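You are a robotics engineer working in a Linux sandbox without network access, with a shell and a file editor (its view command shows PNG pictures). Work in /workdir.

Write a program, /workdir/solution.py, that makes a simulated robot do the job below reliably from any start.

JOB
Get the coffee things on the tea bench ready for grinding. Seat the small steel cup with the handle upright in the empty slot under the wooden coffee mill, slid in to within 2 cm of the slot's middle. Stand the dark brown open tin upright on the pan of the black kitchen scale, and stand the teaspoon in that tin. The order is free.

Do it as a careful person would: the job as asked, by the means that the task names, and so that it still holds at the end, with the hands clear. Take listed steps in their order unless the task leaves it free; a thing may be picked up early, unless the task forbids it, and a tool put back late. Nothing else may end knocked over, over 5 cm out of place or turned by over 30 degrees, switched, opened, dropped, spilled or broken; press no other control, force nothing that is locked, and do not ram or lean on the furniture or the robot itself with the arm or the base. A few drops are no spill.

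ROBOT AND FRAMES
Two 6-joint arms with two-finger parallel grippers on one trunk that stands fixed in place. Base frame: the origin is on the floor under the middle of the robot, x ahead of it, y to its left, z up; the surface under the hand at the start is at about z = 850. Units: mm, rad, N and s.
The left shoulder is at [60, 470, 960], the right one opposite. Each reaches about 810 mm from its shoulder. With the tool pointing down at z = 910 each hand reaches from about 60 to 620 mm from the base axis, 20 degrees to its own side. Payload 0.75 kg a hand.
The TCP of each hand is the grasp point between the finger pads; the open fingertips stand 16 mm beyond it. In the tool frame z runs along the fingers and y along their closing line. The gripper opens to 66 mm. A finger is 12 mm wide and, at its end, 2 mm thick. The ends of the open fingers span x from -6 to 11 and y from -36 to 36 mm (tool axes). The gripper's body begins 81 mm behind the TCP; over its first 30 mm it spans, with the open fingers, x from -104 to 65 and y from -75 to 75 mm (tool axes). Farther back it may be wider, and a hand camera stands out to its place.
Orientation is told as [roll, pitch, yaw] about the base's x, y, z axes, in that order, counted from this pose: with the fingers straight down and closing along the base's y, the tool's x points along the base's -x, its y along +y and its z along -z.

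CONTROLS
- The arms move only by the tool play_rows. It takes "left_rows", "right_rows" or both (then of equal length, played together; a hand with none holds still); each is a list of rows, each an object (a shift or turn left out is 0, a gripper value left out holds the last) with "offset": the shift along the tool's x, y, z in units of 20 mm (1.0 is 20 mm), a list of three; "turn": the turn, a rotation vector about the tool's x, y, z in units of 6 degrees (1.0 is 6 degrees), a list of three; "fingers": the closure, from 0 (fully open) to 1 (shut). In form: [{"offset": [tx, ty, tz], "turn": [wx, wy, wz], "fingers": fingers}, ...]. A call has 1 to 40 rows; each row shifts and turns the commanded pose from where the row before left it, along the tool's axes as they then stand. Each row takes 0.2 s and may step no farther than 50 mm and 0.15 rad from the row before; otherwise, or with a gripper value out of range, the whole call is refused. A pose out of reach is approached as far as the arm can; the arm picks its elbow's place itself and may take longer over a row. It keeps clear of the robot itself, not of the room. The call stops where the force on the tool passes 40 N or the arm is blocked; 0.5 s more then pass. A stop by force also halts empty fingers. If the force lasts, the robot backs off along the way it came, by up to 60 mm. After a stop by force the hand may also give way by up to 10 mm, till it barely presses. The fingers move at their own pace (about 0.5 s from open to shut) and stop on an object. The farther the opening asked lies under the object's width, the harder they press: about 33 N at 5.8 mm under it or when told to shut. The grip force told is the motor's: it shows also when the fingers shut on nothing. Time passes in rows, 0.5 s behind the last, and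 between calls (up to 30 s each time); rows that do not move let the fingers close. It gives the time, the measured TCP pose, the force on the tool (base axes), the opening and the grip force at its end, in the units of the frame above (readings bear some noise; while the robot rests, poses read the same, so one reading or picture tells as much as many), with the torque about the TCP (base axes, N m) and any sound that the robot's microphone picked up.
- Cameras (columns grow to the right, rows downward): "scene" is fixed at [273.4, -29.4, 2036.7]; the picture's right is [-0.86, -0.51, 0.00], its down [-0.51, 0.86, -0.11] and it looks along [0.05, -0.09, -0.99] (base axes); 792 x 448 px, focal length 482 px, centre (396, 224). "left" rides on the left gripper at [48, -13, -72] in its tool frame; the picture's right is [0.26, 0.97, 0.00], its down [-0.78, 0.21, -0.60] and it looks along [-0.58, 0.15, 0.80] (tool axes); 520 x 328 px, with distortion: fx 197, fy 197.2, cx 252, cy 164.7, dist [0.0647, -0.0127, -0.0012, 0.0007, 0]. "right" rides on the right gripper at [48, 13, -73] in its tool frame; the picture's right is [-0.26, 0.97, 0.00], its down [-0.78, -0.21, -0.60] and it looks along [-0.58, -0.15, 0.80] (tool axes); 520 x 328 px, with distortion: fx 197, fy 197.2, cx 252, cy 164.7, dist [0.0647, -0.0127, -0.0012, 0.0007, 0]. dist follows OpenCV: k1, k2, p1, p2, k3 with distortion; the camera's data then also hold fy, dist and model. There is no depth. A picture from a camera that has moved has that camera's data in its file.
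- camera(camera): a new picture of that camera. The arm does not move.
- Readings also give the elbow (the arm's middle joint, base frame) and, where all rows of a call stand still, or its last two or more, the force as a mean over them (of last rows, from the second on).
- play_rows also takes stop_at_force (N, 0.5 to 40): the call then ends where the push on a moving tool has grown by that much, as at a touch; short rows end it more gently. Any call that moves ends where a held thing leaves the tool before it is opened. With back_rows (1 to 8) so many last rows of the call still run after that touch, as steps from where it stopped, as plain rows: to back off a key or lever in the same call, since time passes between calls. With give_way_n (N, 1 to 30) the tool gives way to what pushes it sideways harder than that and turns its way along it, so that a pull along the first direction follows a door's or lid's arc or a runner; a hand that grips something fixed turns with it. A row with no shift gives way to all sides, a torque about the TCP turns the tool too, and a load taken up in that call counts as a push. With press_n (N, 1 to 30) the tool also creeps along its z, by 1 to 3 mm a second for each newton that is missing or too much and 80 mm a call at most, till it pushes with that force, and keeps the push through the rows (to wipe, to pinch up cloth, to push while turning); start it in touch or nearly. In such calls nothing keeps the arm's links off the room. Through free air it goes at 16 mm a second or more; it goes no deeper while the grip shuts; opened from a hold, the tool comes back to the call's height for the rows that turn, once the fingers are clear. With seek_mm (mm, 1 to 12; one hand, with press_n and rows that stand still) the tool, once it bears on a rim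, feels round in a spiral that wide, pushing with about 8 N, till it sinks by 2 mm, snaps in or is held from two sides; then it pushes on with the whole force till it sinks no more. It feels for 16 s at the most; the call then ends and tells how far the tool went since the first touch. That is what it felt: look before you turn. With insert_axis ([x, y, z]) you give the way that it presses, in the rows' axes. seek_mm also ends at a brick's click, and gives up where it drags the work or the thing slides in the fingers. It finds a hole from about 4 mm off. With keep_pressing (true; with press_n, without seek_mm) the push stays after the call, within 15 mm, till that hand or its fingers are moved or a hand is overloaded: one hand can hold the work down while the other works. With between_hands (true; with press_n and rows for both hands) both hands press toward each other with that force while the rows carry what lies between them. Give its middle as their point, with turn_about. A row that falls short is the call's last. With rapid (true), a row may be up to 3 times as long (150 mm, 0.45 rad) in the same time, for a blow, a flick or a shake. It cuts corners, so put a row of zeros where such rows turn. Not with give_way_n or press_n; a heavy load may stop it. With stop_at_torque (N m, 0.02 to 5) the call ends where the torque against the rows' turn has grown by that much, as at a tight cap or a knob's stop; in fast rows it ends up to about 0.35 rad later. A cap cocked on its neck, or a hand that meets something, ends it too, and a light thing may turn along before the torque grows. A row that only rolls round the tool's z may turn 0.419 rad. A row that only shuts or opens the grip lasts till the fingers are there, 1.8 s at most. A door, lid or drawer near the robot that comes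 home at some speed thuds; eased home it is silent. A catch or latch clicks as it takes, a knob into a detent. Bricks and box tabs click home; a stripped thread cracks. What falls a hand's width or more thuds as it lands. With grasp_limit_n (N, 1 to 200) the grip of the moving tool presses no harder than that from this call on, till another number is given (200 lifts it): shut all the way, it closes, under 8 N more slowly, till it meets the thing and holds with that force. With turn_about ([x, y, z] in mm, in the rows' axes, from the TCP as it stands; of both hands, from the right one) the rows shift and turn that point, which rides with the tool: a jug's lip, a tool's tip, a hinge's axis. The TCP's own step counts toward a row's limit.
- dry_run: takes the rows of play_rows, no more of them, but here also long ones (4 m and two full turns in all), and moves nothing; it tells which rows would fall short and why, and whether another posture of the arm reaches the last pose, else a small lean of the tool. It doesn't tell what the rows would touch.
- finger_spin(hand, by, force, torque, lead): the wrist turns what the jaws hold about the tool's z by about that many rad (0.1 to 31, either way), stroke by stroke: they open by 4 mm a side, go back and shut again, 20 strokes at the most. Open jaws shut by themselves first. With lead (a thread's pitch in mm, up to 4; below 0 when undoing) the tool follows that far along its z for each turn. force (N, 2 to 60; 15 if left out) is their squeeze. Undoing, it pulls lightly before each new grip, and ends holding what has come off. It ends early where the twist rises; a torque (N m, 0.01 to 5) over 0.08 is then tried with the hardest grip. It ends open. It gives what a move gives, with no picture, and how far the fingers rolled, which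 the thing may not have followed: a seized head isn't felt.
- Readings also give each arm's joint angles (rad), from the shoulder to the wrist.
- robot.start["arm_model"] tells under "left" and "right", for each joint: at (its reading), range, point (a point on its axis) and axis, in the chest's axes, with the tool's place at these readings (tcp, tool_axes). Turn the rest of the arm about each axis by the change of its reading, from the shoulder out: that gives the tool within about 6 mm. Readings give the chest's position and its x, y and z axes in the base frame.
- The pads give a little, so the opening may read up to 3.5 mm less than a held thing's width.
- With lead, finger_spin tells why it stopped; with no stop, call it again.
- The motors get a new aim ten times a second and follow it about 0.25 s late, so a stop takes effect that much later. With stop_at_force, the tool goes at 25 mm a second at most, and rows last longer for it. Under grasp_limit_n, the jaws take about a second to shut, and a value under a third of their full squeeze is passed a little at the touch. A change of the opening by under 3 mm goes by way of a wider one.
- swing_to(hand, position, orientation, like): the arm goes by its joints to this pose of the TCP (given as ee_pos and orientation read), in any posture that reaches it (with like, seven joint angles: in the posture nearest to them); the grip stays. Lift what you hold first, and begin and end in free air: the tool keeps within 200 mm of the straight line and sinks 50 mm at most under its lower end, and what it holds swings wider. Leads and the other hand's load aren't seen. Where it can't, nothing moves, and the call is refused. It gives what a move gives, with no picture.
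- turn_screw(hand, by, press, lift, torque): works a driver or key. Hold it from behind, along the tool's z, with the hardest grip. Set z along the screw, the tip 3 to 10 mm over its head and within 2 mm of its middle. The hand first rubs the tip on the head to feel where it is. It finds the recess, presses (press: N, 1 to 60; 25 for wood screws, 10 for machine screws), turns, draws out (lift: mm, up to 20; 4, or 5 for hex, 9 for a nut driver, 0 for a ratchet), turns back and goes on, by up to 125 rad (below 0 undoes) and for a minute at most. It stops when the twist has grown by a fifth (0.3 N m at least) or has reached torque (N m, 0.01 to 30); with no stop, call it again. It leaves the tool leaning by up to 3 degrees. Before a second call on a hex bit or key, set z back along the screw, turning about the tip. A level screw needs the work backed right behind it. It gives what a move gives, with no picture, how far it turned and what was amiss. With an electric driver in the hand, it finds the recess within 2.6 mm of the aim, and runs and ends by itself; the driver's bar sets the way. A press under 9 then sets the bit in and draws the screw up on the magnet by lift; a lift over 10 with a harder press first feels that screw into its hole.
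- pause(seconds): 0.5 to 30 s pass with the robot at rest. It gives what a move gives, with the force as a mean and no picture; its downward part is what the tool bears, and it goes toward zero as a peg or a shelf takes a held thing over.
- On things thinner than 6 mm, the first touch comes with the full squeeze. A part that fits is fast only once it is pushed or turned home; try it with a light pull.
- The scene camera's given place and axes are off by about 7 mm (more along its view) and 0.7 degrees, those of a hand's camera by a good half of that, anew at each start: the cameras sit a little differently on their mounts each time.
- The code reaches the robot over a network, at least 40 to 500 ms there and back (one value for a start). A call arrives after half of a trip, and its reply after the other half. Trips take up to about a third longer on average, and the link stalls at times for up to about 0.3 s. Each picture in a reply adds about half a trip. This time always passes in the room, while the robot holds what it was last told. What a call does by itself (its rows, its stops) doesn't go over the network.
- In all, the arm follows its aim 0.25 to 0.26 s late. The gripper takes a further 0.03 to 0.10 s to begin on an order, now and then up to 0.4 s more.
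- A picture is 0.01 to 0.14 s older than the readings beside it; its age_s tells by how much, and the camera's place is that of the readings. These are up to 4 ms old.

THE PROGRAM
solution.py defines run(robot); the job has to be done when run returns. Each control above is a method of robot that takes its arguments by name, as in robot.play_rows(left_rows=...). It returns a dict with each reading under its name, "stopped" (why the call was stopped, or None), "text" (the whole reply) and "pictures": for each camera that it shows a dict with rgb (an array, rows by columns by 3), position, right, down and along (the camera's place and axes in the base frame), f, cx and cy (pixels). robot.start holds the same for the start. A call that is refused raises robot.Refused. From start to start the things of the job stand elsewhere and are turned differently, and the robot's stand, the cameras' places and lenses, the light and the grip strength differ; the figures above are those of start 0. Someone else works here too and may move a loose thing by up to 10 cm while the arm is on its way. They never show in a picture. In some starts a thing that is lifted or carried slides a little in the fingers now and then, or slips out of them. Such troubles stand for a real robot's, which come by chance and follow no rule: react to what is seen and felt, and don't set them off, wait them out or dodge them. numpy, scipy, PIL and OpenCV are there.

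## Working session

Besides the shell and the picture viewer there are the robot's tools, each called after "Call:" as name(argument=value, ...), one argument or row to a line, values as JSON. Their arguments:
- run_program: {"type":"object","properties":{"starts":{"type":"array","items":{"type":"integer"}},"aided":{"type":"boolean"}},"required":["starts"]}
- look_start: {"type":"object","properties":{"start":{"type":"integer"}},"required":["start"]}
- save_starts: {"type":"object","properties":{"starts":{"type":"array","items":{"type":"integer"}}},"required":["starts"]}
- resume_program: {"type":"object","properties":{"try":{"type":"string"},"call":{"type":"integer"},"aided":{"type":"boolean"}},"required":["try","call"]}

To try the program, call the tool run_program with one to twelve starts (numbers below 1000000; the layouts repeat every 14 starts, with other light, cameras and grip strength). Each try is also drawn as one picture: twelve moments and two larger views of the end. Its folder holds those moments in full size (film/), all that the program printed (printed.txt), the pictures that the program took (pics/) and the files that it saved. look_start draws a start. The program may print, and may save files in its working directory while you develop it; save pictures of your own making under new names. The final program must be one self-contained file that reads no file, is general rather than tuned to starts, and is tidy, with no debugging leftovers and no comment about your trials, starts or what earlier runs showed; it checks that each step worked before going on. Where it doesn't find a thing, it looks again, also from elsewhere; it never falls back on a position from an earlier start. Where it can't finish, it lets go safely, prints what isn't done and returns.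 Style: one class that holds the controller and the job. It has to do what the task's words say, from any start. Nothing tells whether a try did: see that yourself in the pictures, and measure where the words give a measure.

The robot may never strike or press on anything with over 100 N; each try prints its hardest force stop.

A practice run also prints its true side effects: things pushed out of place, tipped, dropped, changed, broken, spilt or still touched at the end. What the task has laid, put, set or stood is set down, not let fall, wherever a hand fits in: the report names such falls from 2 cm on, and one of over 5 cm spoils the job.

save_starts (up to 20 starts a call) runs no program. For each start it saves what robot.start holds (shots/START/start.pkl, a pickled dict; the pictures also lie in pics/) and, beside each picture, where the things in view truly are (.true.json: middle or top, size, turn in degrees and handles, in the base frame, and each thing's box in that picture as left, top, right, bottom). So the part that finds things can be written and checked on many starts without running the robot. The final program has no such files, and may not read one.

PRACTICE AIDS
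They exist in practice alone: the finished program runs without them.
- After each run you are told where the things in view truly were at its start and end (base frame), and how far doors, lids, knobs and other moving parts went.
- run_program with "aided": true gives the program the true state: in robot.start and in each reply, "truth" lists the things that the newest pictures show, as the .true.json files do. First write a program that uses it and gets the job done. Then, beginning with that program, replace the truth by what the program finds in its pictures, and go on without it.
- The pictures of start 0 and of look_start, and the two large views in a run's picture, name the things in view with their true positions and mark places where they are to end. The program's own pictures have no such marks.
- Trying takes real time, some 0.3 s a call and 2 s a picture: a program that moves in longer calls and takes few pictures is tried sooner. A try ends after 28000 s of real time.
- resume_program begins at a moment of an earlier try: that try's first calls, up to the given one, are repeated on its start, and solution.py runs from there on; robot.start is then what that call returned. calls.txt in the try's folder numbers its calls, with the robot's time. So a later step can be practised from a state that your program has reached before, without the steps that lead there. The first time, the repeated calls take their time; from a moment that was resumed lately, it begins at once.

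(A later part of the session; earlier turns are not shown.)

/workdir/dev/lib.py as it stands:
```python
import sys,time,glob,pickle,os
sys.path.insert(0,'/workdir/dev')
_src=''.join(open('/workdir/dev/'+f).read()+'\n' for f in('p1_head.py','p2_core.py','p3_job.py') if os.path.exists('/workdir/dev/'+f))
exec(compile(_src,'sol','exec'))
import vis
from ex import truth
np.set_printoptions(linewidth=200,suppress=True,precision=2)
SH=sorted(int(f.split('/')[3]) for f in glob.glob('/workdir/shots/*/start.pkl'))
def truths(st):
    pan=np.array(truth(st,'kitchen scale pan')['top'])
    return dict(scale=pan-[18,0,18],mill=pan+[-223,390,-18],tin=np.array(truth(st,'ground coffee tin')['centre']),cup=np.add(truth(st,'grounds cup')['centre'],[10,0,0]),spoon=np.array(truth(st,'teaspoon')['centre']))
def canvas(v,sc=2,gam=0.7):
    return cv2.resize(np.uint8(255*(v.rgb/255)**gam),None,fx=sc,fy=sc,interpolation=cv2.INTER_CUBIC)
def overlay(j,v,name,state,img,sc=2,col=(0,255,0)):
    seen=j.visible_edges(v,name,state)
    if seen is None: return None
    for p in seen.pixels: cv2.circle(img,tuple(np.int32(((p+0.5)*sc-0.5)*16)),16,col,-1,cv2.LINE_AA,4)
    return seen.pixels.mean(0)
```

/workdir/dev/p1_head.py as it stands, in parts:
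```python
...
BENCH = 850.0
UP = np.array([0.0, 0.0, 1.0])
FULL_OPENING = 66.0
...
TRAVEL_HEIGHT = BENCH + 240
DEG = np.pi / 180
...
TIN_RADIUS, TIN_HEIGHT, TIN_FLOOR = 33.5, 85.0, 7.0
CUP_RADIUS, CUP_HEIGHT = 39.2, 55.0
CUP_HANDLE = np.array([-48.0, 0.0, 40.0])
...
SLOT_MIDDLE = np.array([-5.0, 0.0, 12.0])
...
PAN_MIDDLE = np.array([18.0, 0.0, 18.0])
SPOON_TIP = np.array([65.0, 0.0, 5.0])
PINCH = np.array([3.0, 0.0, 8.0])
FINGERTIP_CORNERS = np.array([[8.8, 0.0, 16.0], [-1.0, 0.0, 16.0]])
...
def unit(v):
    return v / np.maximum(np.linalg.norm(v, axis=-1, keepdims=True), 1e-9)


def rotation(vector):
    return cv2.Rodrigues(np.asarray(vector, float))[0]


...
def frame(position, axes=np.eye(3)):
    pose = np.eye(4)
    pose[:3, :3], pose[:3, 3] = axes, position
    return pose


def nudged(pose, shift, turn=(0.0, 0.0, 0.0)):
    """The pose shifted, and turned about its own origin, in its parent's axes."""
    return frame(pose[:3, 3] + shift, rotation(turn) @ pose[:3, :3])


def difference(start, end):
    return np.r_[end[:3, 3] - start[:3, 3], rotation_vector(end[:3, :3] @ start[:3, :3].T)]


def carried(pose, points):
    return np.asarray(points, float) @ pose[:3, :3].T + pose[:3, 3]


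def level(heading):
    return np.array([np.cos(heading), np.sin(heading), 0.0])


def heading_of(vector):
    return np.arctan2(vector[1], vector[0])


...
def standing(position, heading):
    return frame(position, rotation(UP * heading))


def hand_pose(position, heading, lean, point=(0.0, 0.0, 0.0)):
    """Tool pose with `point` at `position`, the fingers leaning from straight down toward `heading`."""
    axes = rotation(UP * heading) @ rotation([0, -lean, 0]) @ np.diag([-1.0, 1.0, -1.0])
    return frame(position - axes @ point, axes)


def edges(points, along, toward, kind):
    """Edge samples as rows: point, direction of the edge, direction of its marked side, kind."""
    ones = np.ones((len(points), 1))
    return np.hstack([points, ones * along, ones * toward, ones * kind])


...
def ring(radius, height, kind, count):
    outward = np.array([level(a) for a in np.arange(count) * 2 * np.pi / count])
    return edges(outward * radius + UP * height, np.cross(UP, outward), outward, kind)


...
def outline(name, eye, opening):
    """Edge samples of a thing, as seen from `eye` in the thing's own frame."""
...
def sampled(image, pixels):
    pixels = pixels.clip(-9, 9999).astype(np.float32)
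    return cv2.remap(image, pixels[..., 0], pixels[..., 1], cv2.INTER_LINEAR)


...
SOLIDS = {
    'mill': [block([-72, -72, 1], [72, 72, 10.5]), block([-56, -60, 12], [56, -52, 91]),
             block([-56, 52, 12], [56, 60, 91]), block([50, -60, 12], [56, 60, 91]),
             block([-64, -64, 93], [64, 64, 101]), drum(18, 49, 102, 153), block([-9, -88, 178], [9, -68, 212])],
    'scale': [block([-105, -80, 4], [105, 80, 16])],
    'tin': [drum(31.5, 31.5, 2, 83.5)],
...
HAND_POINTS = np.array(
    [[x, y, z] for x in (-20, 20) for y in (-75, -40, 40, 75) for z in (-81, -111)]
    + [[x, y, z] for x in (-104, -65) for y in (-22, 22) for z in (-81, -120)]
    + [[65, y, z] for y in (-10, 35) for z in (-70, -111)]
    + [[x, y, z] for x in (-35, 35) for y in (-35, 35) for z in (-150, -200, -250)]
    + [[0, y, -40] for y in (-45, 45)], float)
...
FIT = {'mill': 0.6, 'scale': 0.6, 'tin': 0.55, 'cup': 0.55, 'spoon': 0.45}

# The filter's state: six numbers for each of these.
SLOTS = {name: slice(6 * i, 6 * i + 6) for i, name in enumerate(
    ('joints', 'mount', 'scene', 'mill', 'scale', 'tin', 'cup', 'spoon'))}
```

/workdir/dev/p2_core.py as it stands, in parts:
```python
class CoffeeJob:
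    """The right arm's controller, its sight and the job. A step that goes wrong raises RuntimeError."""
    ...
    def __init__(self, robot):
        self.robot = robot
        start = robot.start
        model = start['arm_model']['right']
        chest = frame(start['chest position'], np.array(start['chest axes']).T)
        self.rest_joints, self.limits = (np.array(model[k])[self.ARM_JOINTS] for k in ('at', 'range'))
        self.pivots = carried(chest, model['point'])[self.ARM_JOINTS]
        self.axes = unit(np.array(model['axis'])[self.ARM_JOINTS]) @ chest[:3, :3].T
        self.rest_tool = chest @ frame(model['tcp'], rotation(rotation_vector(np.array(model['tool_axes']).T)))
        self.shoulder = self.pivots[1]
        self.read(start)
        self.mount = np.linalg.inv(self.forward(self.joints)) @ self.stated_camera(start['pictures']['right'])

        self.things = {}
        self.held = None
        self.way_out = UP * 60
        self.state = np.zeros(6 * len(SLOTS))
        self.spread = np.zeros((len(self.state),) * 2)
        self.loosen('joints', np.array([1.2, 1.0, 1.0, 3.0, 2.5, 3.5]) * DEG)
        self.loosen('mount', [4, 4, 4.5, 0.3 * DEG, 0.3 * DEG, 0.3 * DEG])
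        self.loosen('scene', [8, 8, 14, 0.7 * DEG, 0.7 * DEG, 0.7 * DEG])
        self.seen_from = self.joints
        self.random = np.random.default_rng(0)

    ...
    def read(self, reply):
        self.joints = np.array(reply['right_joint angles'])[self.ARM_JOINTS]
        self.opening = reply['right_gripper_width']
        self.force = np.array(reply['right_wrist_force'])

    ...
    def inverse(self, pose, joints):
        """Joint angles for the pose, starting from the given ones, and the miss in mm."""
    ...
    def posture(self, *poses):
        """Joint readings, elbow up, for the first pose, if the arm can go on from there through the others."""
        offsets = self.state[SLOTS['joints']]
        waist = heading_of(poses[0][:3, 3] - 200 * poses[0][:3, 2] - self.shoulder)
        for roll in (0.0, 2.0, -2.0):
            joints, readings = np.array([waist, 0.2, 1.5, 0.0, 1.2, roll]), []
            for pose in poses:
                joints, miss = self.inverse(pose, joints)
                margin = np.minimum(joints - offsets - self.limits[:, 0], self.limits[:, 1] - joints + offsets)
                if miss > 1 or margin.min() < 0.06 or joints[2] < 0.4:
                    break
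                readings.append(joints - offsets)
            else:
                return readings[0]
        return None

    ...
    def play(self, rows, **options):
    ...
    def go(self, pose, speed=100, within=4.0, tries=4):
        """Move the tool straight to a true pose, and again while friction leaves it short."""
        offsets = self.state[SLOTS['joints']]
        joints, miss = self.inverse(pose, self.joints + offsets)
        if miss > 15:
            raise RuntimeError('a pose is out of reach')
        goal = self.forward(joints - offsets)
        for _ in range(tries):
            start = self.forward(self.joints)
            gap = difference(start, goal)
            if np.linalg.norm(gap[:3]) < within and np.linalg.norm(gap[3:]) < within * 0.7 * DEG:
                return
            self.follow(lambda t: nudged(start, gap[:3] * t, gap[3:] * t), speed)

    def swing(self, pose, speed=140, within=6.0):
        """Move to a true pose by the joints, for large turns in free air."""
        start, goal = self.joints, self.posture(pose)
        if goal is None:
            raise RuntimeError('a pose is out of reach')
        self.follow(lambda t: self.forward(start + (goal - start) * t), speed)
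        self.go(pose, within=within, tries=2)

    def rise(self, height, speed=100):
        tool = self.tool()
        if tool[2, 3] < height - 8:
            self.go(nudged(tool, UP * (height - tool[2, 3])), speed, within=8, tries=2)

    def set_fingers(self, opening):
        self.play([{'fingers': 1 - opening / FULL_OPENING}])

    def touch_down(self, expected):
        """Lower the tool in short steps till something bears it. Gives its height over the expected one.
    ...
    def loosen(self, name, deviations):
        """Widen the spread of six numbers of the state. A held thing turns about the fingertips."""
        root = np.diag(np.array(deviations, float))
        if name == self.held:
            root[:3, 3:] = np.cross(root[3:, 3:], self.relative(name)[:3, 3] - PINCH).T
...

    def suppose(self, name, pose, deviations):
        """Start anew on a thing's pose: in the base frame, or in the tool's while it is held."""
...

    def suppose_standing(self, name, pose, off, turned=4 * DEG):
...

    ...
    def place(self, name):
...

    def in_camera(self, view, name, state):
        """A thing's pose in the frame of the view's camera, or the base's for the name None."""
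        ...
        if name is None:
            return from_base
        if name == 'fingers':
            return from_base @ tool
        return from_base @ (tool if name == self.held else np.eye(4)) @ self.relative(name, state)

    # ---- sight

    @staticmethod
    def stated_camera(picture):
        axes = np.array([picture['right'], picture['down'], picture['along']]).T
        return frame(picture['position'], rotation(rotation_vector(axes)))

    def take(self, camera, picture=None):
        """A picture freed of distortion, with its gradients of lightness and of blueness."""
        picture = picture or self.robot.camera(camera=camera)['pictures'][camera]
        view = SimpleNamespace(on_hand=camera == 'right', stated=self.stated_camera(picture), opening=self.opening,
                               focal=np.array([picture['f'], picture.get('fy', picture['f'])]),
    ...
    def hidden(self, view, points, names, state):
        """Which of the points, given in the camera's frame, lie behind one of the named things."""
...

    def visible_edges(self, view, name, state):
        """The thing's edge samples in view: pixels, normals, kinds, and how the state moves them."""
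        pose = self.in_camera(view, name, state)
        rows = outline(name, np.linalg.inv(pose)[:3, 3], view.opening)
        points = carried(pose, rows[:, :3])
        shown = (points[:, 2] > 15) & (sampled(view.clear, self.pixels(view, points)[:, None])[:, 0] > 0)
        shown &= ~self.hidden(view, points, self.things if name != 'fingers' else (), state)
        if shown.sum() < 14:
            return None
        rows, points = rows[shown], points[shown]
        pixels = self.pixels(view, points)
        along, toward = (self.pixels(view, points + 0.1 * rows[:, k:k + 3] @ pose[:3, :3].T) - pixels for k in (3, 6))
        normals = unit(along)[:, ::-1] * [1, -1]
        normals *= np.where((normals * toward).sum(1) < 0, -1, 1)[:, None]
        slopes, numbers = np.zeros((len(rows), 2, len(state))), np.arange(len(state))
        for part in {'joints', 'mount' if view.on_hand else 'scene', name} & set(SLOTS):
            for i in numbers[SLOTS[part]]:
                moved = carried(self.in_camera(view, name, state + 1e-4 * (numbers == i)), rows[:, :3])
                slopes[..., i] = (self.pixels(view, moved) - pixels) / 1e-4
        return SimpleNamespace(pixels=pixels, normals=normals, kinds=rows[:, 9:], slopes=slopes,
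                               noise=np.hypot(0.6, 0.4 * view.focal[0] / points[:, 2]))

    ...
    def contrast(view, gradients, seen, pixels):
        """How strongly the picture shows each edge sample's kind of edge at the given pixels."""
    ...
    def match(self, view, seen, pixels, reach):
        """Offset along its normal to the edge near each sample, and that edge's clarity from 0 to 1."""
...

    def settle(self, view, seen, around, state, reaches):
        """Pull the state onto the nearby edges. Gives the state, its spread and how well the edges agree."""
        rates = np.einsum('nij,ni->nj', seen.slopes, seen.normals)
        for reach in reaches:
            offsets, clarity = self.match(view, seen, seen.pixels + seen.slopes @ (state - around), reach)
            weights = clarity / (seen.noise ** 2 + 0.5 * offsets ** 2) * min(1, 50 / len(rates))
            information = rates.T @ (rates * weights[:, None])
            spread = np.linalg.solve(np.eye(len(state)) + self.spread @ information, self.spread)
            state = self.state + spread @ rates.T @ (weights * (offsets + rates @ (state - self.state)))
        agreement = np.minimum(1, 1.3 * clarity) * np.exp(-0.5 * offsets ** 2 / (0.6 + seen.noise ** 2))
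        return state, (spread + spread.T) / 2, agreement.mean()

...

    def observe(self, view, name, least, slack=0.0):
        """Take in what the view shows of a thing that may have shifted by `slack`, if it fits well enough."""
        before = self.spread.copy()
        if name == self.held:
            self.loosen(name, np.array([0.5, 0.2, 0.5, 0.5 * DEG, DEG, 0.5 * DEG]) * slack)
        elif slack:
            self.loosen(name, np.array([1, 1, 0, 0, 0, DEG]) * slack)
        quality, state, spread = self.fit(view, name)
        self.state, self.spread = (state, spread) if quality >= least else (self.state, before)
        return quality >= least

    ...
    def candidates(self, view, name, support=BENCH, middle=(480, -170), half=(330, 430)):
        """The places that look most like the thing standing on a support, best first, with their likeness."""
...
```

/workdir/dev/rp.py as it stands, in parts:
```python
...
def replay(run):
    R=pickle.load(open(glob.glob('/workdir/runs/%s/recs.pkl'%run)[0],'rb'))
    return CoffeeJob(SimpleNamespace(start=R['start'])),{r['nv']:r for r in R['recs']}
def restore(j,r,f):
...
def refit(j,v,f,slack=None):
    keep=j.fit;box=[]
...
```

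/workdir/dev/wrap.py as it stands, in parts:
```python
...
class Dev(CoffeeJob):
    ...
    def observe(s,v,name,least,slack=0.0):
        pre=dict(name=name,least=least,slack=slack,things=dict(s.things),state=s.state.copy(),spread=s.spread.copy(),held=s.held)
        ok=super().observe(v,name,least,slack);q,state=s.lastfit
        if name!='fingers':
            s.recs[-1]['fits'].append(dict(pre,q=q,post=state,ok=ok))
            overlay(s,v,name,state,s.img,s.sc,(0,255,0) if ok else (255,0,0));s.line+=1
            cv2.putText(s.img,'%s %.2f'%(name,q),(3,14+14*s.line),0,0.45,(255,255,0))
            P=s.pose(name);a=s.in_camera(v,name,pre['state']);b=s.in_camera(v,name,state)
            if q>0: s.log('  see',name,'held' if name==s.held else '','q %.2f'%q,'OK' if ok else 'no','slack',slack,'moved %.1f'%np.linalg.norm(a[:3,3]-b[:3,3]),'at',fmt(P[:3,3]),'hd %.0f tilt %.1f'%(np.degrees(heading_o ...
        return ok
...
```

View /tmp/a.png

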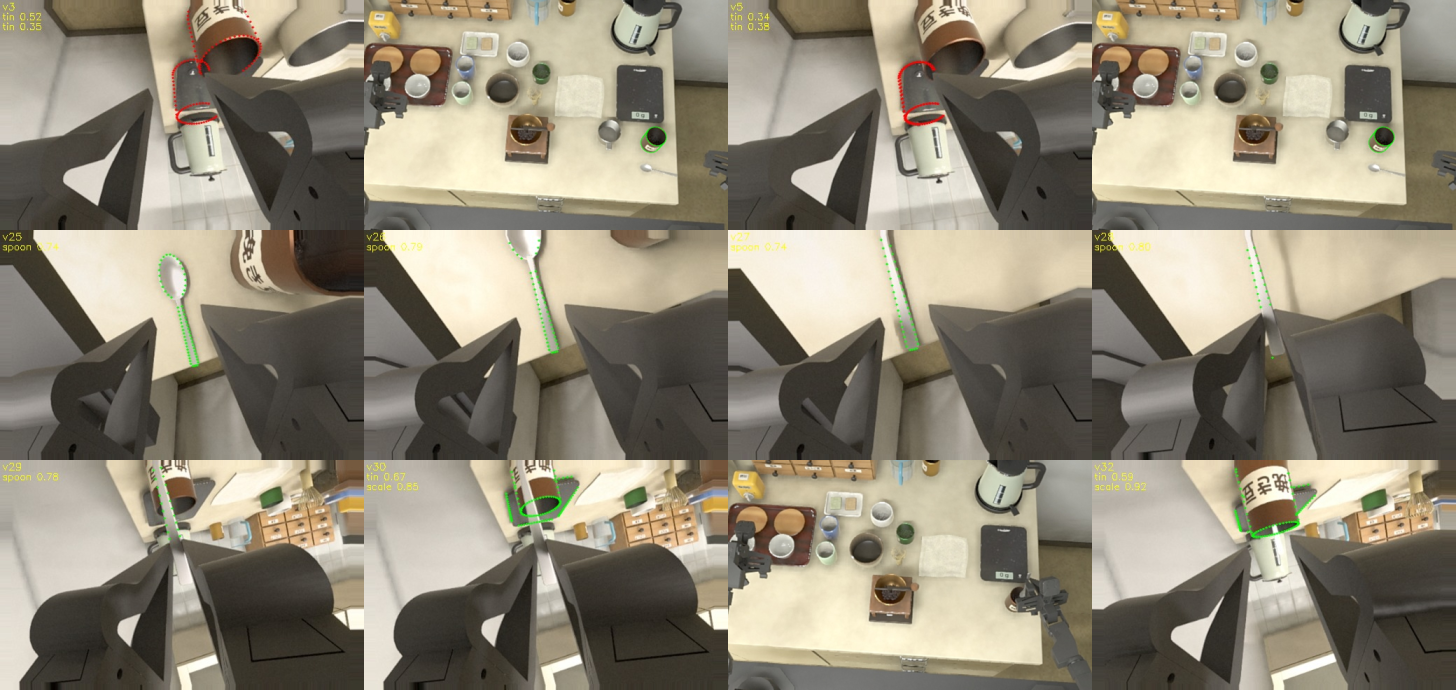

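```bash
cd /workdir/dev; python3 - <<'E'
s=open('p2_core.py').read()
a=s.index("    def visible_edges(");b=s.index("    @staticmethod\n    def contrast(")
s=s[:a]+'''    def visible_edges(self, view, name, state, margin=0):
        """The thing's edge samples in view, or within `margin` pixels of it, and how the state moves them."""
        pose = self.in_camera(view, name, state)
        rows = outline(name, np.linalg.inv(pose)[:3, 3], view.opening)
        points = carried(pose, rows[:, :3])
        clear = cv2.dilate(view.clear, np.ones((2 * margin + 1,) * 2, np.uint8))
        shown = (points[:, 2] > 15) & (sampled(clear, self.pixels(view, points)[:, None])[:, 0] > 0)
        shown &= ~self.hidden(view, points, self.things if name != 'fingers' else (), state)
        if shown.sum() < 14:
            return None
        rows, points = rows[shown], points[shown]
        pixels = self.pixels(view, points)
        along, toward = (self.pixels(view, points + 0.1 * rows[:, k:k + 3] @ pose[:3, :3].T) - pixels for k in (3, 6))
        normals = unit(along)[:, ::-1] * [1, -1]
        normals *= np.where((normals * toward).sum(1) < 0, -1, 1)[:, None]
        motion, numbers = np.zeros((len(state), len(rows), 3)), np.arange(len(state))
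        for part in {'joints', 'mount' if view.on_hand else 'scene', name} & set(SLOTS):
            for i in numbers[SLOTS[part]]:
                motion[i] = carried(self.in_camera(view, name, state + 1e-4 * (numbers == i)), rows[:, :3]) - points
        slopes = self.pixels(view, points + motion) - pixels
        return SimpleNamespace(points=points, pixels=pixels, normals=normals, kinds=rows[:, 9:],
                               motion=1e4 * motion.transpose(1, 2, 0), slopes=1e4 * slopes.transpose(1, 2, 0),
                               noise=np.hypot(0.6, 0.4 * view.focal[0] / points[:, 2]))

'''+s[b:]
a=s.index("    def settle(");b=s.index("    def observe(")
s=s[:a]+'''    def settle(self, view, name, start):
        """Pull the state from `start` onto the nearby edges. Gives how well they agree, the state and its spread."""
        seen, state = self.visible_edges(view, name, start), start
        if seen is None:
            return 0.0, self.state, self.spread
        rates = np.einsum('nij,ni->nj', seen.slopes, seen.normals)
        for reach in (3, 2.5, 2.5):
            offsets, clarity = self.match(view, seen, seen.pixels + seen.slopes @ (state - start), reach)
            weights = clarity / (seen.noise ** 2 + 0.5 * offsets ** 2) * min(1, 50 / len(rates))
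            information = rates.T @ (rates * weights[:, None])
            spread = np.linalg.solve(np.eye(len(state)) + self.spread @ information, self.spread)
            state = self.state + spread @ rates.T @ (weights * (offsets + rates @ (state - self.state)))
        agreement = np.minimum(1, 1.3 * clarity) * np.exp(-0.5 * offsets ** 2 / (0.6 + seen.noise ** 2))
        return agreement.sum() / (len(rates) + 3), state, (spread + spread.T) / 2

    def fit(self, view, name):
        """The best fit of a thing's outline within the present spread: its quality, state and spread."""
        seen = self.visible_edges(view, name, self.state, 15)
        if seen is None:
            return 0.0, self.state, self.spread
        values, vectors = np.linalg.eigh(self.spread)
        root = vectors * np.sqrt(values.clip(1e-14))
        _, sizes, modes = np.linalg.svd((seen.slopes @ root).reshape(-1, len(root)), full_matrices=False)
        modes, jitter = modes[:6], np.minimum(0.6, 1.5 * np.sqrt(len(seen.points)) / sizes[:6])
        motion = seen.motion @ root @ modes.T
        guesses = self.random.normal(0, 1.3, (6000, 6)) * np.linspace(0, 1, 6000)[:, None] ** 0.2
        for width, count in ((2.5, 24), (1, 12), (1, 6), (1, 6)):
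            pixels = self.pixels(view, seen.points[:, None] + (motion @ guesses.T).swapaxes(1, 2))
            strength = self.contrast(view, view.coarse, seen, pixels)
            merit = (strength / (strength + 3)).sum(0) / (sampled(view.clear, pixels).sum(0) + 0.25 * len(pixels))
            leaders = []
            for guess in guesses[np.argsort(0.002 * (guesses ** 2).sum(1) - merit)[:400]]:
                if len(leaders) < count and all(np.linalg.norm((guess - other) / jitter) > 3 for other in leaders):
                    leaders.append(guess)
            guesses = np.vstack([leaders, *(self.random.normal(g, width * jitter, (150, 6)) for g in leaders)])

        def surprise(state):
            return np.sum((modes @ np.linalg.solve(root, state - self.state)) ** 2)

        fits = [self.settle(view, name, self.state + root @ modes.T @ guess) for guess in [np.zeros(6)] + leaders]
        best = max(fits, key=lambda fit: fit[0] - 0.004 * surprise(fit[1]))
        quality, state, spread = self.settle(view, name, self.settle(view, name, best[1])[1])
        return quality - 0.005 * max(0.0, surprise(state) - 15), state, spread

'''+s[b:]
s=s.replace('''        self.way_out = UP * 60
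''','''        self.trail = []
        self.way_out = UP * 70
''')
s=s.replace('''        offsets = self.state[SLOTS['joints']]
        joints, miss = self.inverse(pose, self.joints + offsets)
        if miss > 15:
            raise RuntimeError('a pose is out of reach')
''','''        offsets = self.state[SLOTS['joints']]
        joints, miss = self.inverse(pose, self.joints + offsets)
        if miss > 15:
            raise RuntimeError('a pose is out of reach')
        self.trail.append(pose)
''')
open('p2_core.py','w').write(s)
E
cat > p3_job.py <<'E'
    # ---- finding the things

    def find(self, view, name, support=BENCH, **area):
        """Search the view for a thing, by its colours and then by its outline."""
        self.things.pop(name, None)
        fits = []
        for likeness, pose in self.candidates(view, name, support, **area):
            if likeness > (0.03 if name == 'spoon' else 0.2):
                self.suppose_standing(name, pose, 4)
                quality, state, _ = self.fit(view, name)
                del self.things[name]
                if quality > (0.4 if name == 'spoon' else 0.5):
                    fits.append((likeness * quality ** 2, pose, state))
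        if fits:
            _, pose, state = max(fits, key=lambda fit: fit[0])
            self.suppose_standing(name, pose, 60)
            _, self.state, self.spread = self.settle(view, name, state)
        return bool(fits)

    def survey(self, names):
        """Take the hand out of the way and find the named things in the scene picture."""
        self.travel(hand_pose(np.array([280.0, -490.0, 1120.0]), -15 * DEG, 0))
        view = self.take('scene')
        for name in names:
            self.find(view, name)
        return view

    def look(self, name, *others):
        """Find a thing anew in a hand picture, near where it was. Gives how far off it was."""
        view = self.take('right')
        before = np.linalg.inv(self.tool()) @ self.pose(name)
        if not any(self.observe(view, name, FIT[name], slack) for slack in (2.5, 10)):
            self.lost.add(name)
            raise RuntimeError(f'the {name} is not where it was')
        for other in others:
            self.observe(view, other, 0.7, 2)
        return np.linalg.norm(difference(before, np.linalg.inv(self.tool()) @ self.pose(name))[:3])

    # ---- steps that all things share

    def gaps(self, points, names):
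        """About how far each of the points lies from the named things."""
        gaps = [np.full(points.shape[:-1], 99.0)]
        for name in names:
            local = carried(np.linalg.inv(self.pose(name)), points)
            gaps += [(local @ solid[:, :3].T + solid[:, 3]).max(-1) for solid in SOLIDS[name]]
        return np.min(gaps, 0)

    def travel(self, pose):
        """Go to a pose by way of the height at which nothing is in the way."""
        self.rise(TRAVEL_HEIGHT)
        lift = next((up for up in np.linspace(max(0, TRAVEL_HEIGHT - pose[2, 3]), 0, 6)
                     if self.posture(nudged(pose, UP * up), pose) is not None), None)
        if lift is None:
            raise RuntimeError('a pose is out of reach')
        self.swing(nudged(pose, UP * lift), within=12)
        self.go(pose, within=8)

    def approach(self, name, grips, stops, *others):
        """Close in on the first free one of the poses `grips()`, by stops (back, up, less lean) with a look at each."""
        def way(choice):
            pose = grips()[choice]
            return [nudged(pose, up * UP - back * np.cross(pose[:3, 1], UP), lean * pose[:3, 1])
                    for back, up, lean in stops]

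        def free(poses):
            points = np.array([carried(pose, HAND_POINTS) for pose in poses])
            return self.gaps(points, self.things).min() > 6 and self.posture(*poses) is not None

        choice = next((c for c in range(len(grips())) if free(way(c))), None)
        if choice is None:
            raise RuntimeError(f'the hand cannot get at the {name}')
        self.travel(way(choice)[0])
        self.look(name, *others)
        for number in range(1, len(stops)):
            for _ in range(3):
                self.go(way(choice)[number], 60, 3)
                if self.look(name, *others) < 7:
                    break
            else:
                raise RuntimeError(f'the {name} does not stay in place')
        return grips()[choice]

    def take_hold(self, name, pinched):
        """Shut the fingers on a point of the thing. They draw it into their middle and square it."""
        tool, pose = self.tool(), self.pose(name)
        point = carried(pose, pinched)
        if name != 'tin':
            askew = np.arcsin(pose[:3, 0] @ tool[:3, 1]) * np.sign(pose[:3, 1] @ tool[:3, 1])
            pose = standing(pose[:3, 3], heading_of(pose[:3, 0]) - askew)
            pose = nudged(pose, point - carried(pose, pinched))
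        relative = np.linalg.inv(tool) @ pose
        self.set_fingers(0)
        self.play([{}, {}])
        if not GRIPPED[name][0] < self.opening < GRIPPED[name][1]:
            raise RuntimeError(f'the fingers missed the {name}')
        self.held, self.trail = name, [tool]
        self.suppose(name, nudged(relative, [0, -carried(relative, pinched)[1], 0]), np.zeros(6))
        self.loosen(name, [2, 0.7, 2, 2 * DEG, 2 * DEG, 3 * DEG])

    def holding(self, position, heading):
        """The tool pose, with this heading, that holds the thing upright at a position."""
        tool = np.linalg.inv(self.relative(self.held))
        return standing(position, heading + np.pi / 2 - heading_of(tool[:3, 1])) @ tool

    def carry(self, goal, radius):
        """Take the held thing, level, to where the tool pose `goal` has it, around whatever is in the way."""
        start, relative = self.tool(), self.relative(self.held)
        shape = np.vstack([HAND_POINTS, carried(relative, ring(radius, -8, 0, 12)[:, :3])])
        way = difference(start, goal)
        others = [name for name in self.things if name not in (self.held, 'scale')]
        parts = np.linspace(0, 1, 10)[:, None]

        def cost(corner):
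            total = 0.0
            for a, b in ((np.zeros(6), corner), (corner, way)):
                points = np.array([carried(nudged(start, d[:3], d[3:]), shape) for d in a + parts * (b - a)])
                shortfall = (22 - self.gaps(points, others).min(1)).clip(0)
                total += np.linalg.norm((b - a)[:3]) * (1 + np.mean(shortfall ** 2) / 40)
            return total

        corners = [np.r_[x, y, way[2:] / 2] for x in np.linspace(min(0, way[0]), max(0, way[0]) + 60, 7)
                   for y in np.linspace(min(0, way[1]) - 80, max(0, way[1]) + 80, 9)]
        corner = min([way / 2] + corners, key=cost)
        for stop in (corner, way):
            self.go(nudged(start, stop[:3], stop[3:]), 70, 6)

    def let_go(self, support):
        """Open the fingers, leaving what they hold standing on the support, and draw the hand away."""
        if self.held:
            name, pose = self.held, self.pose(self.held)
            self.held = None
            self.suppose_standing(name, standing([*pose[:2, 3], support], heading_of(pose[:3, 0])), 3)
        self.set_fingers(max(self.opening, 36))
        self.go(nudged(self.tool(), self.way_out), 60, 10, tries=2)
        self.way_out = UP * 70

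    def recover(self, name):
        """Take a thing that is still in the fingers back the way it came, and get the hand clear."""
        if self.held and self.opening > GRIPPED[name][0]:
            first, *later = self.trail
            for pose in later[-2::-1]:
                (self.go if np.linalg.norm(difference(self.tool(), pose)[3:]) < 1 else self.swing)(pose, 70)
            self.way_out = UP * 70
            self.go(nudged(first, 12 * UP), 50)
            self.touch_down(first[2, 3])
        self.let_go(BENCH)
        self.lost.add(name)

    # ---- the tin

    def bearing(self, position):
        return heading_of(position - self.shoulder)

    def rim_point(self):
        tin = self.place('tin')
        return tin + 33 * level(self.bearing(tin) - np.pi / 2) + UP * (TIN_HEIGHT - 10)

    def fetch_tin(self):
        def grips():
            return [hand_pose(self.rim_point(), self.bearing(self.place('tin')), 30 * DEG, [2, 0, 4])]

        self.set_fingers(FULL_OPENING)
        tin = self.place('tin')
        self.travel(hand_pose(tin + 230 * UP - 120 * level(self.bearing(tin)), self.bearing(tin), 22 * DEG))
        self.look('scale', 'tin')
        self.set_fingers(40)
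        self.approach('tin', grips, [(80, 70, 0), (28, 45, 0), (0, 0, 0)], 'scale')
        self.take_hold('tin', carried(np.linalg.inv(self.pose('tin')), self.rim_point()))

    def deliver_tin(self):
        pan = carried(self.pose('scale'), PAN_MIDDLE - [12, 0, 0])
        tin = self.place('tin')
        self.go(self.holding([*tin[:2], pan[2] + 16], self.bearing(tin)), 50)
        self.look('tin', 'scale')
        self.carry(self.holding(pan + UP * 16, self.bearing(pan)), TIN_RADIUS)
        self.look('tin', 'scale')
        pan = carried(self.pose('scale'), PAN_MIDDLE - [12, 0, 0])
        self.go(self.holding(pan + UP * 12, self.bearing(pan)), 50, 6)
        self.touch_down(self.holding(pan, self.bearing(pan))[2, 3])
        self.way_out = 55 * UP - 28 * level(self.bearing(pan))
        self.let_go(pan[2])
        self.go(nudged(self.tool(), 20 * UP - 70 * level(self.bearing(pan))), within=10)
        self.look('tin', 'scale')

    # ---- the cup

    def measure_slot(self):
        """Look at the mill from where the hand will stand with the cup, which then hides most of it."""
        self.set_fingers(FULL_OPENING)
        for back, up in ((170, 110), (150, 70)):
            mill = self.pose('mill')
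            pose = hand_pose(carried(mill, [-back, 0, up]), heading_of(mill[:3, 0]), 58 * DEG)
            (self.travel if up > 100 else self.go)(pose)
            self.look('mill')

    def fetch_cup(self):
        def grips():
            cup = self.pose('cup')
            return [hand_pose(carried(cup, CUP_HANDLE), heading_of(cup[:3, 0]) + turn * DEG, 58 * DEG, PINCH)
                    for turn in (0, 7, -7, 14, -14)]

        self.measure_slot()
        self.set_fingers(46)
        self.approach('cup', grips, [(60, 80, 22 * DEG), (40, 35, 0), (16, 12, 0), (0, 0, 0)])
        self.take_hold('cup', CUP_HANDLE)

    def deliver_cup(self):
        def in_line(back, up):
            mill = self.pose('mill')
            return self.holding(carried(mill, SLOT_MIDDLE + [-back, 0, up]), heading_of(mill[:3, 0]))

        cup = self.pose('cup')
        self.go(self.holding([*cup[:2, 3], BENCH + 22], heading_of(cup[:3, 0])), 50)
        self.look('cup')
        self.carry(in_line(128, 10), CUP_RADIUS)
        self.way_out = -70 * self.pose('mill')[:3, 0] + 15 * UP
        for back, up in ((90, 10), (62, 10), (32, 9), (0, 7)):
            self.look('cup', 'mill')
            self.go(in_line(back, up), 40, 3)
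        self.look('cup', 'mill')
        self.touch_down(in_line(0, 0)[2, 3])
        self.let_go(BENCH + SLOT_MIDDLE[2])
        self.look('mill', 'cup')

    # ---- the spoon

    def fetch_spoon(self):
        pinched = np.array([-36.0, 0.0, 0.0])

        def grips():
            spoon = self.pose('spoon')
            return [hand_pose(carried(spoon, pinched), heading_of(-spoon[:3, 0]) + turn * DEG, lean * DEG,
                              FINGERTIP_CORNERS[1]) for turn in (0, 8, -8, 16, -16) for lean in (-12, -22)]

        self.set_fingers(34)
        grip = self.approach('spoon', grips, [(80, 110, 0), (50, 60, 0), (15, 35, 0), (0, 14, 0)])
        self.touch_down(grip[2, 3])
        self.take_hold('spoon', pinched)

    def deliver_spoon(self):
        def over_tin(back, up):
            tin = self.place('tin')
            heading = self.bearing(tin)
            axes = rotation(UP * heading) @ rotation([0, 102 * DEG, 0]) @ rotation([np.pi, 0, 0])
            tip = tin - back * level(heading) + UP * up
            return frame(tip - axes @ SPOON_TIP, axes) @ np.linalg.inv(self.relative('spoon'))

        self.go(nudged(self.tool(), UP * 30), 50, 8)
        self.look('spoon')
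        self.travel(over_tin(150, 70))
        self.look('spoon')
        self.look('tin', 'scale')
        self.go(over_tin(70, TIN_HEIGHT + 25))
        self.go(over_tin(8, TIN_HEIGHT + 20), 60, 3)
        self.look('spoon')
        self.go(over_tin(8, TIN_HEIGHT - 25), 50, 3)
        self.go(over_tin(8, TIN_FLOOR + 16), 50, 3)
        self.touch_down(over_tin(8, TIN_FLOOR)[2, 3])
        self.way_out = 25 * UP - 60 * level(self.bearing(self.place('tin')))
        self.let_go(BENCH)
        del self.things['spoon']
        self.go(nudged(self.tool(), -70 * level(self.bearing(self.place('tin')))), within=10)
        self.look('tin', 'scale')

    # ---- the job

    def run(self):
        self.take('right', self.robot.start['pictures']['right'])
        self.lost = {'scale', 'mill', 'tin', 'cup', 'spoon'}
        for name, fetch, deliver in (('tin', self.fetch_tin, self.deliver_tin), ('cup', self.fetch_cup, self.deliver_cup),
                                     ('spoon', self.fetch_spoon, self.deliver_spoon)):
            for _ in range(4):
                try:
                    if self.lost:
                        self.survey([n for n in ('scale', 'mill', 'tin', 'cup', 'spoon') if n in self.lost])
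                        self.lost = set()
                    fetch()
                    deliver()
                    break
                except RuntimeError as trouble:
                    print(f'Trouble with the {name}: {trouble}.'[:150])
                    self.recover(name)
        self.survey([])


def run(robot):
    CoffeeJob(robot).run()
E
python3 - <<'E'
s=open('/workdir/dev/p1_head.py').read()
s=s.replace("# The filter's state","# The opening that the fingers read when they hold a thing.\nGRIPPED = {'tin': (1.2, 12), 'cup': (14, 25), 'spoon': (2, 13)}\n\n# The filter's state")
open('/workdir/dev/p1_head.py','w').write(s)
E
cat > t9.py <<'E'
from rp import *
from multiprocessing import Pool
cv2.setNumThreads(1)
def one(run):
    j,R=replay(run);out=[]
    for nv,r in R.items():
        for k,f in enumerate(r['fits']):
            if f['q']==0: continue
            v=restore(j,r,f);t0=time.time();q,state,_=refit(j,v,f)
            a=j.in_camera(v,f['name'],state);b=j.in_camera(v,f['name'],f['post'])
            out.append((run,nv,k,f['name']+('H' if f['held']==f['name'] else ''),f['q'],q,np.linalg.norm(a[:3,3]-b[:3,3]),time.time()-t0))
    return out
runs=[os.path.basename(d) for a in sys.argv[1:] for d in sorted(glob.glob('/workdir/runs/'+a))]
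with Pool(2) as p: res=sum(p.map(one,runs),[])
for n in sorted({r[3] for r in res}):
    x=np.array([r[4:] for r in res if r[3]==n]);print(n,len(x),'old',np.percentile(x[:,0],[0,10,50]),'new',np.percentile(x[:,1],[0,10,50]),'t %.2f'%x[:,3].mean())
for r in res:
    if r[6]>4 or abs(r[4]-r[5])>0.15: print('%s:%d:%d %s old %.2f new %.2f d %.1f'%r[:7])
E
export OMP_NUM_THREADS=1 OPENBLAS_NUM_THREADS=1; python3 t9.py '008*' '009*'
```

```text
cup 10 old [0.64 0.69 0.81] new [0.67 0.69 0.75] t 0.12
cupH 12 old [0.82 0.84 0.89] new [0.76 0.78 0.83] t 0.10
mill 16 old [0.79 0.86 0.92] new [0.73 0.8  0.88] t 0.12
scale 7 old [0.85 0.89 0.96] new [0.8  0.83 0.86] t 0.09
spoon 16 old [0.74 0.75 0.81] new [0.69 0.72 0.76] t 0.10
spoonH 2 old [0.78 0.78 0.79] new [0.67 0.68 0.68] t 0.08
tin 12 old [0.28 0.34 0.55] new [0.58 0.65 0.78] t 0.14
tinH 2 old [0.7 0.7 0.7] new [0.65 0.65 0.65] t 0.09
008_start0:7:0 tinH old 0.70 new 0.65 d 11.4
008_start0:15:0 cup old 0.92 new 0.82 d 10.6
008_start0:23:0 cup old 0.69 new 0.70 d 14.7
008_start0:28:0 spoon old 0.95 new 0.88 d 13.3
008_start0:33:0 spoon old 0.95 new 0.89 d 4.9
009_start2:3:0 tin old 0.52 new 0.79 d 1.3
009_start2:3:1 tin old 0.35 new 0.79 d 95.4
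009_start2:5:0 tin old 0.34 new 0.81 d 99.9
009_start2:5:1 tin old 0.38 new 0.81 d 98.5
009_start2:7:0 tin old 0.28 new 0.78 d 103.9
009_start2:7:1 tin old 0.38 new 0.78 d 98.8
009_start2:14:0 cup old 0.82 new 0.78 d 20.0
009_start2:22:0 cup old 0.64 new 0.67 d 15.0
009_start2:27:0 spoon old 0.74 new 0.69 d 24.7
```

```bash
cd /workdir/dev; python3 rp.py 4 2 008_start0:7:0:190,170 008_start0:15:0:190,170 008_start0:23:0:190,170 008_start0:28:0:190,170 009_start2:14:0:190,170 009_start2:22:0:190,170 009_start2:27:0:190,170; grep -A2 -E "PIC v(14|22|27) " ../runs/009_start2/dev.txt | grep see | cut -c1-120
```

```text
008_start0:7:0:190,170 tin old 0.70 new 0.65
008_start0:15:0:190,170 cup old 0.92 new 0.82
008_start0:23:0:190,170 cup old 0.69 new 0.70
008_start0:28:0:190,170 spoon old 0.95 new 0.88
009_start2:14:0:190,170 cup old 0.82 new 0.78
009_start2:22:0:190,170 cup old 0.64 new 0.67
009_start2:27:0:190,170 spoon old 0.74 new 0.69
52   see cup  q 0.82 OK slack 2.5 moved 1.0 at [463 -217 850] hd -1 tilt 0.0 dq [-1.1 0.3 -0.4 -0.6 -1.2 -1.2]
93   see cup  q 0.64 OK slack 2.5 moved 14.3 at [431 66 862] hd -4 tilt 0.1 dq [0.2 -0.1 -0.2 -0.5 -1.2 -0.3]
109   see spoon  q 0.74 OK slack 2.5 moved 2.1 at [338 -391 850] hd 80 tilt 0.1 dq [-0.1 -0.6 0.4 -2.1 -1.3 0.3]
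```

View /tmp/a.png

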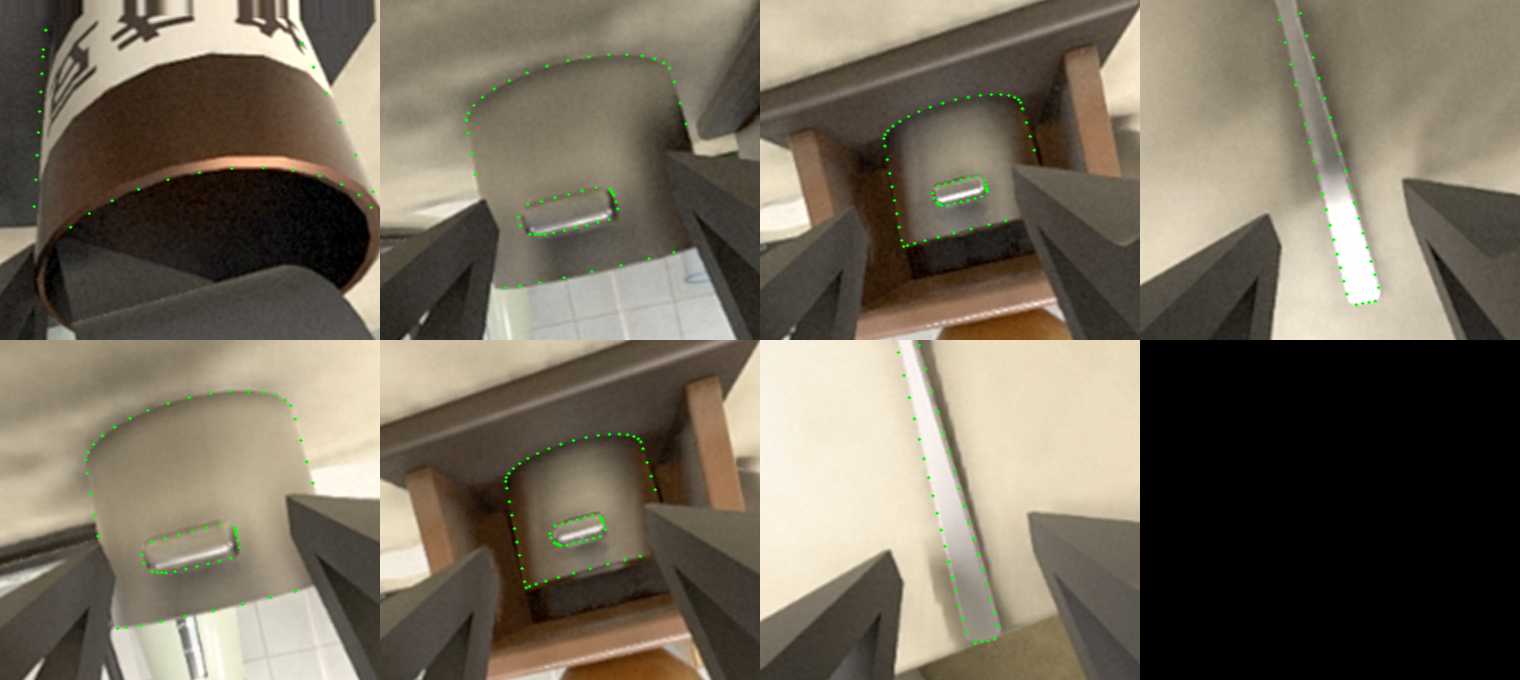

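```bash
cd /workdir/dev; sed -i 's/post=state,ok=ok/post=state.copy(),ok=ok/' wrap.py; cat > rep.py <<'E'
# compact report per run: troubles, low fits, touch-downs, held-pose errors against the truth
from rp import *
import re
for d in [d for a in sys.argv[1:] for d in sorted(glob.glob('/workdir/runs/'+a))]:
    L=open(d+'/dev.txt').read().split('\n');nv=0;o=[];low={}
    for l in L:
        m=re.search(r'PIC v(\d+)',l)
        if m: nv=int(m[1])
        m=re.search(r'see (\w+) (held)? q ([\d.]+) (\w+) slack ([\d.]+) moved ([\d.]+)',l)
        if m:
            k=m[1]+('H' if m[2] else '')
            if m[4]=='OK': low[k]=min(low.get(k,(9,0)),(float(m[3]),nv))
            if (m[4]=='no' and m[5]!='2') or (m[4]=='OK' and m[2] and float(m[6])>8): o.append('v%d:%s q%s %s d%s'%(nv,k,m[3],m[4],m[6]))
        if 'STOP' in l: o.append('v%d:'%nv+l.split('STOP')[1][30:95])
        if 'recover' in l: o.append('RECOVER')
        if 'find' in l and 'False' in l: o.append('v%d:'%nv+l.split('find')[1])
        m=re.search(r'touch_down (\S+) .* (\S+)$',l)
        if m: o.append('td'+m[2])
        m=re.search(r'fingers 0 -> (\S+)',l)
        if m: o.append('w'+m[1])
    print(os.path.basename(d),' | '.join(o));print('    low',' '.join('%s %.2f@%d'%(k,*v) for k,v in low.items()))
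E
```

```text
(no output)
```

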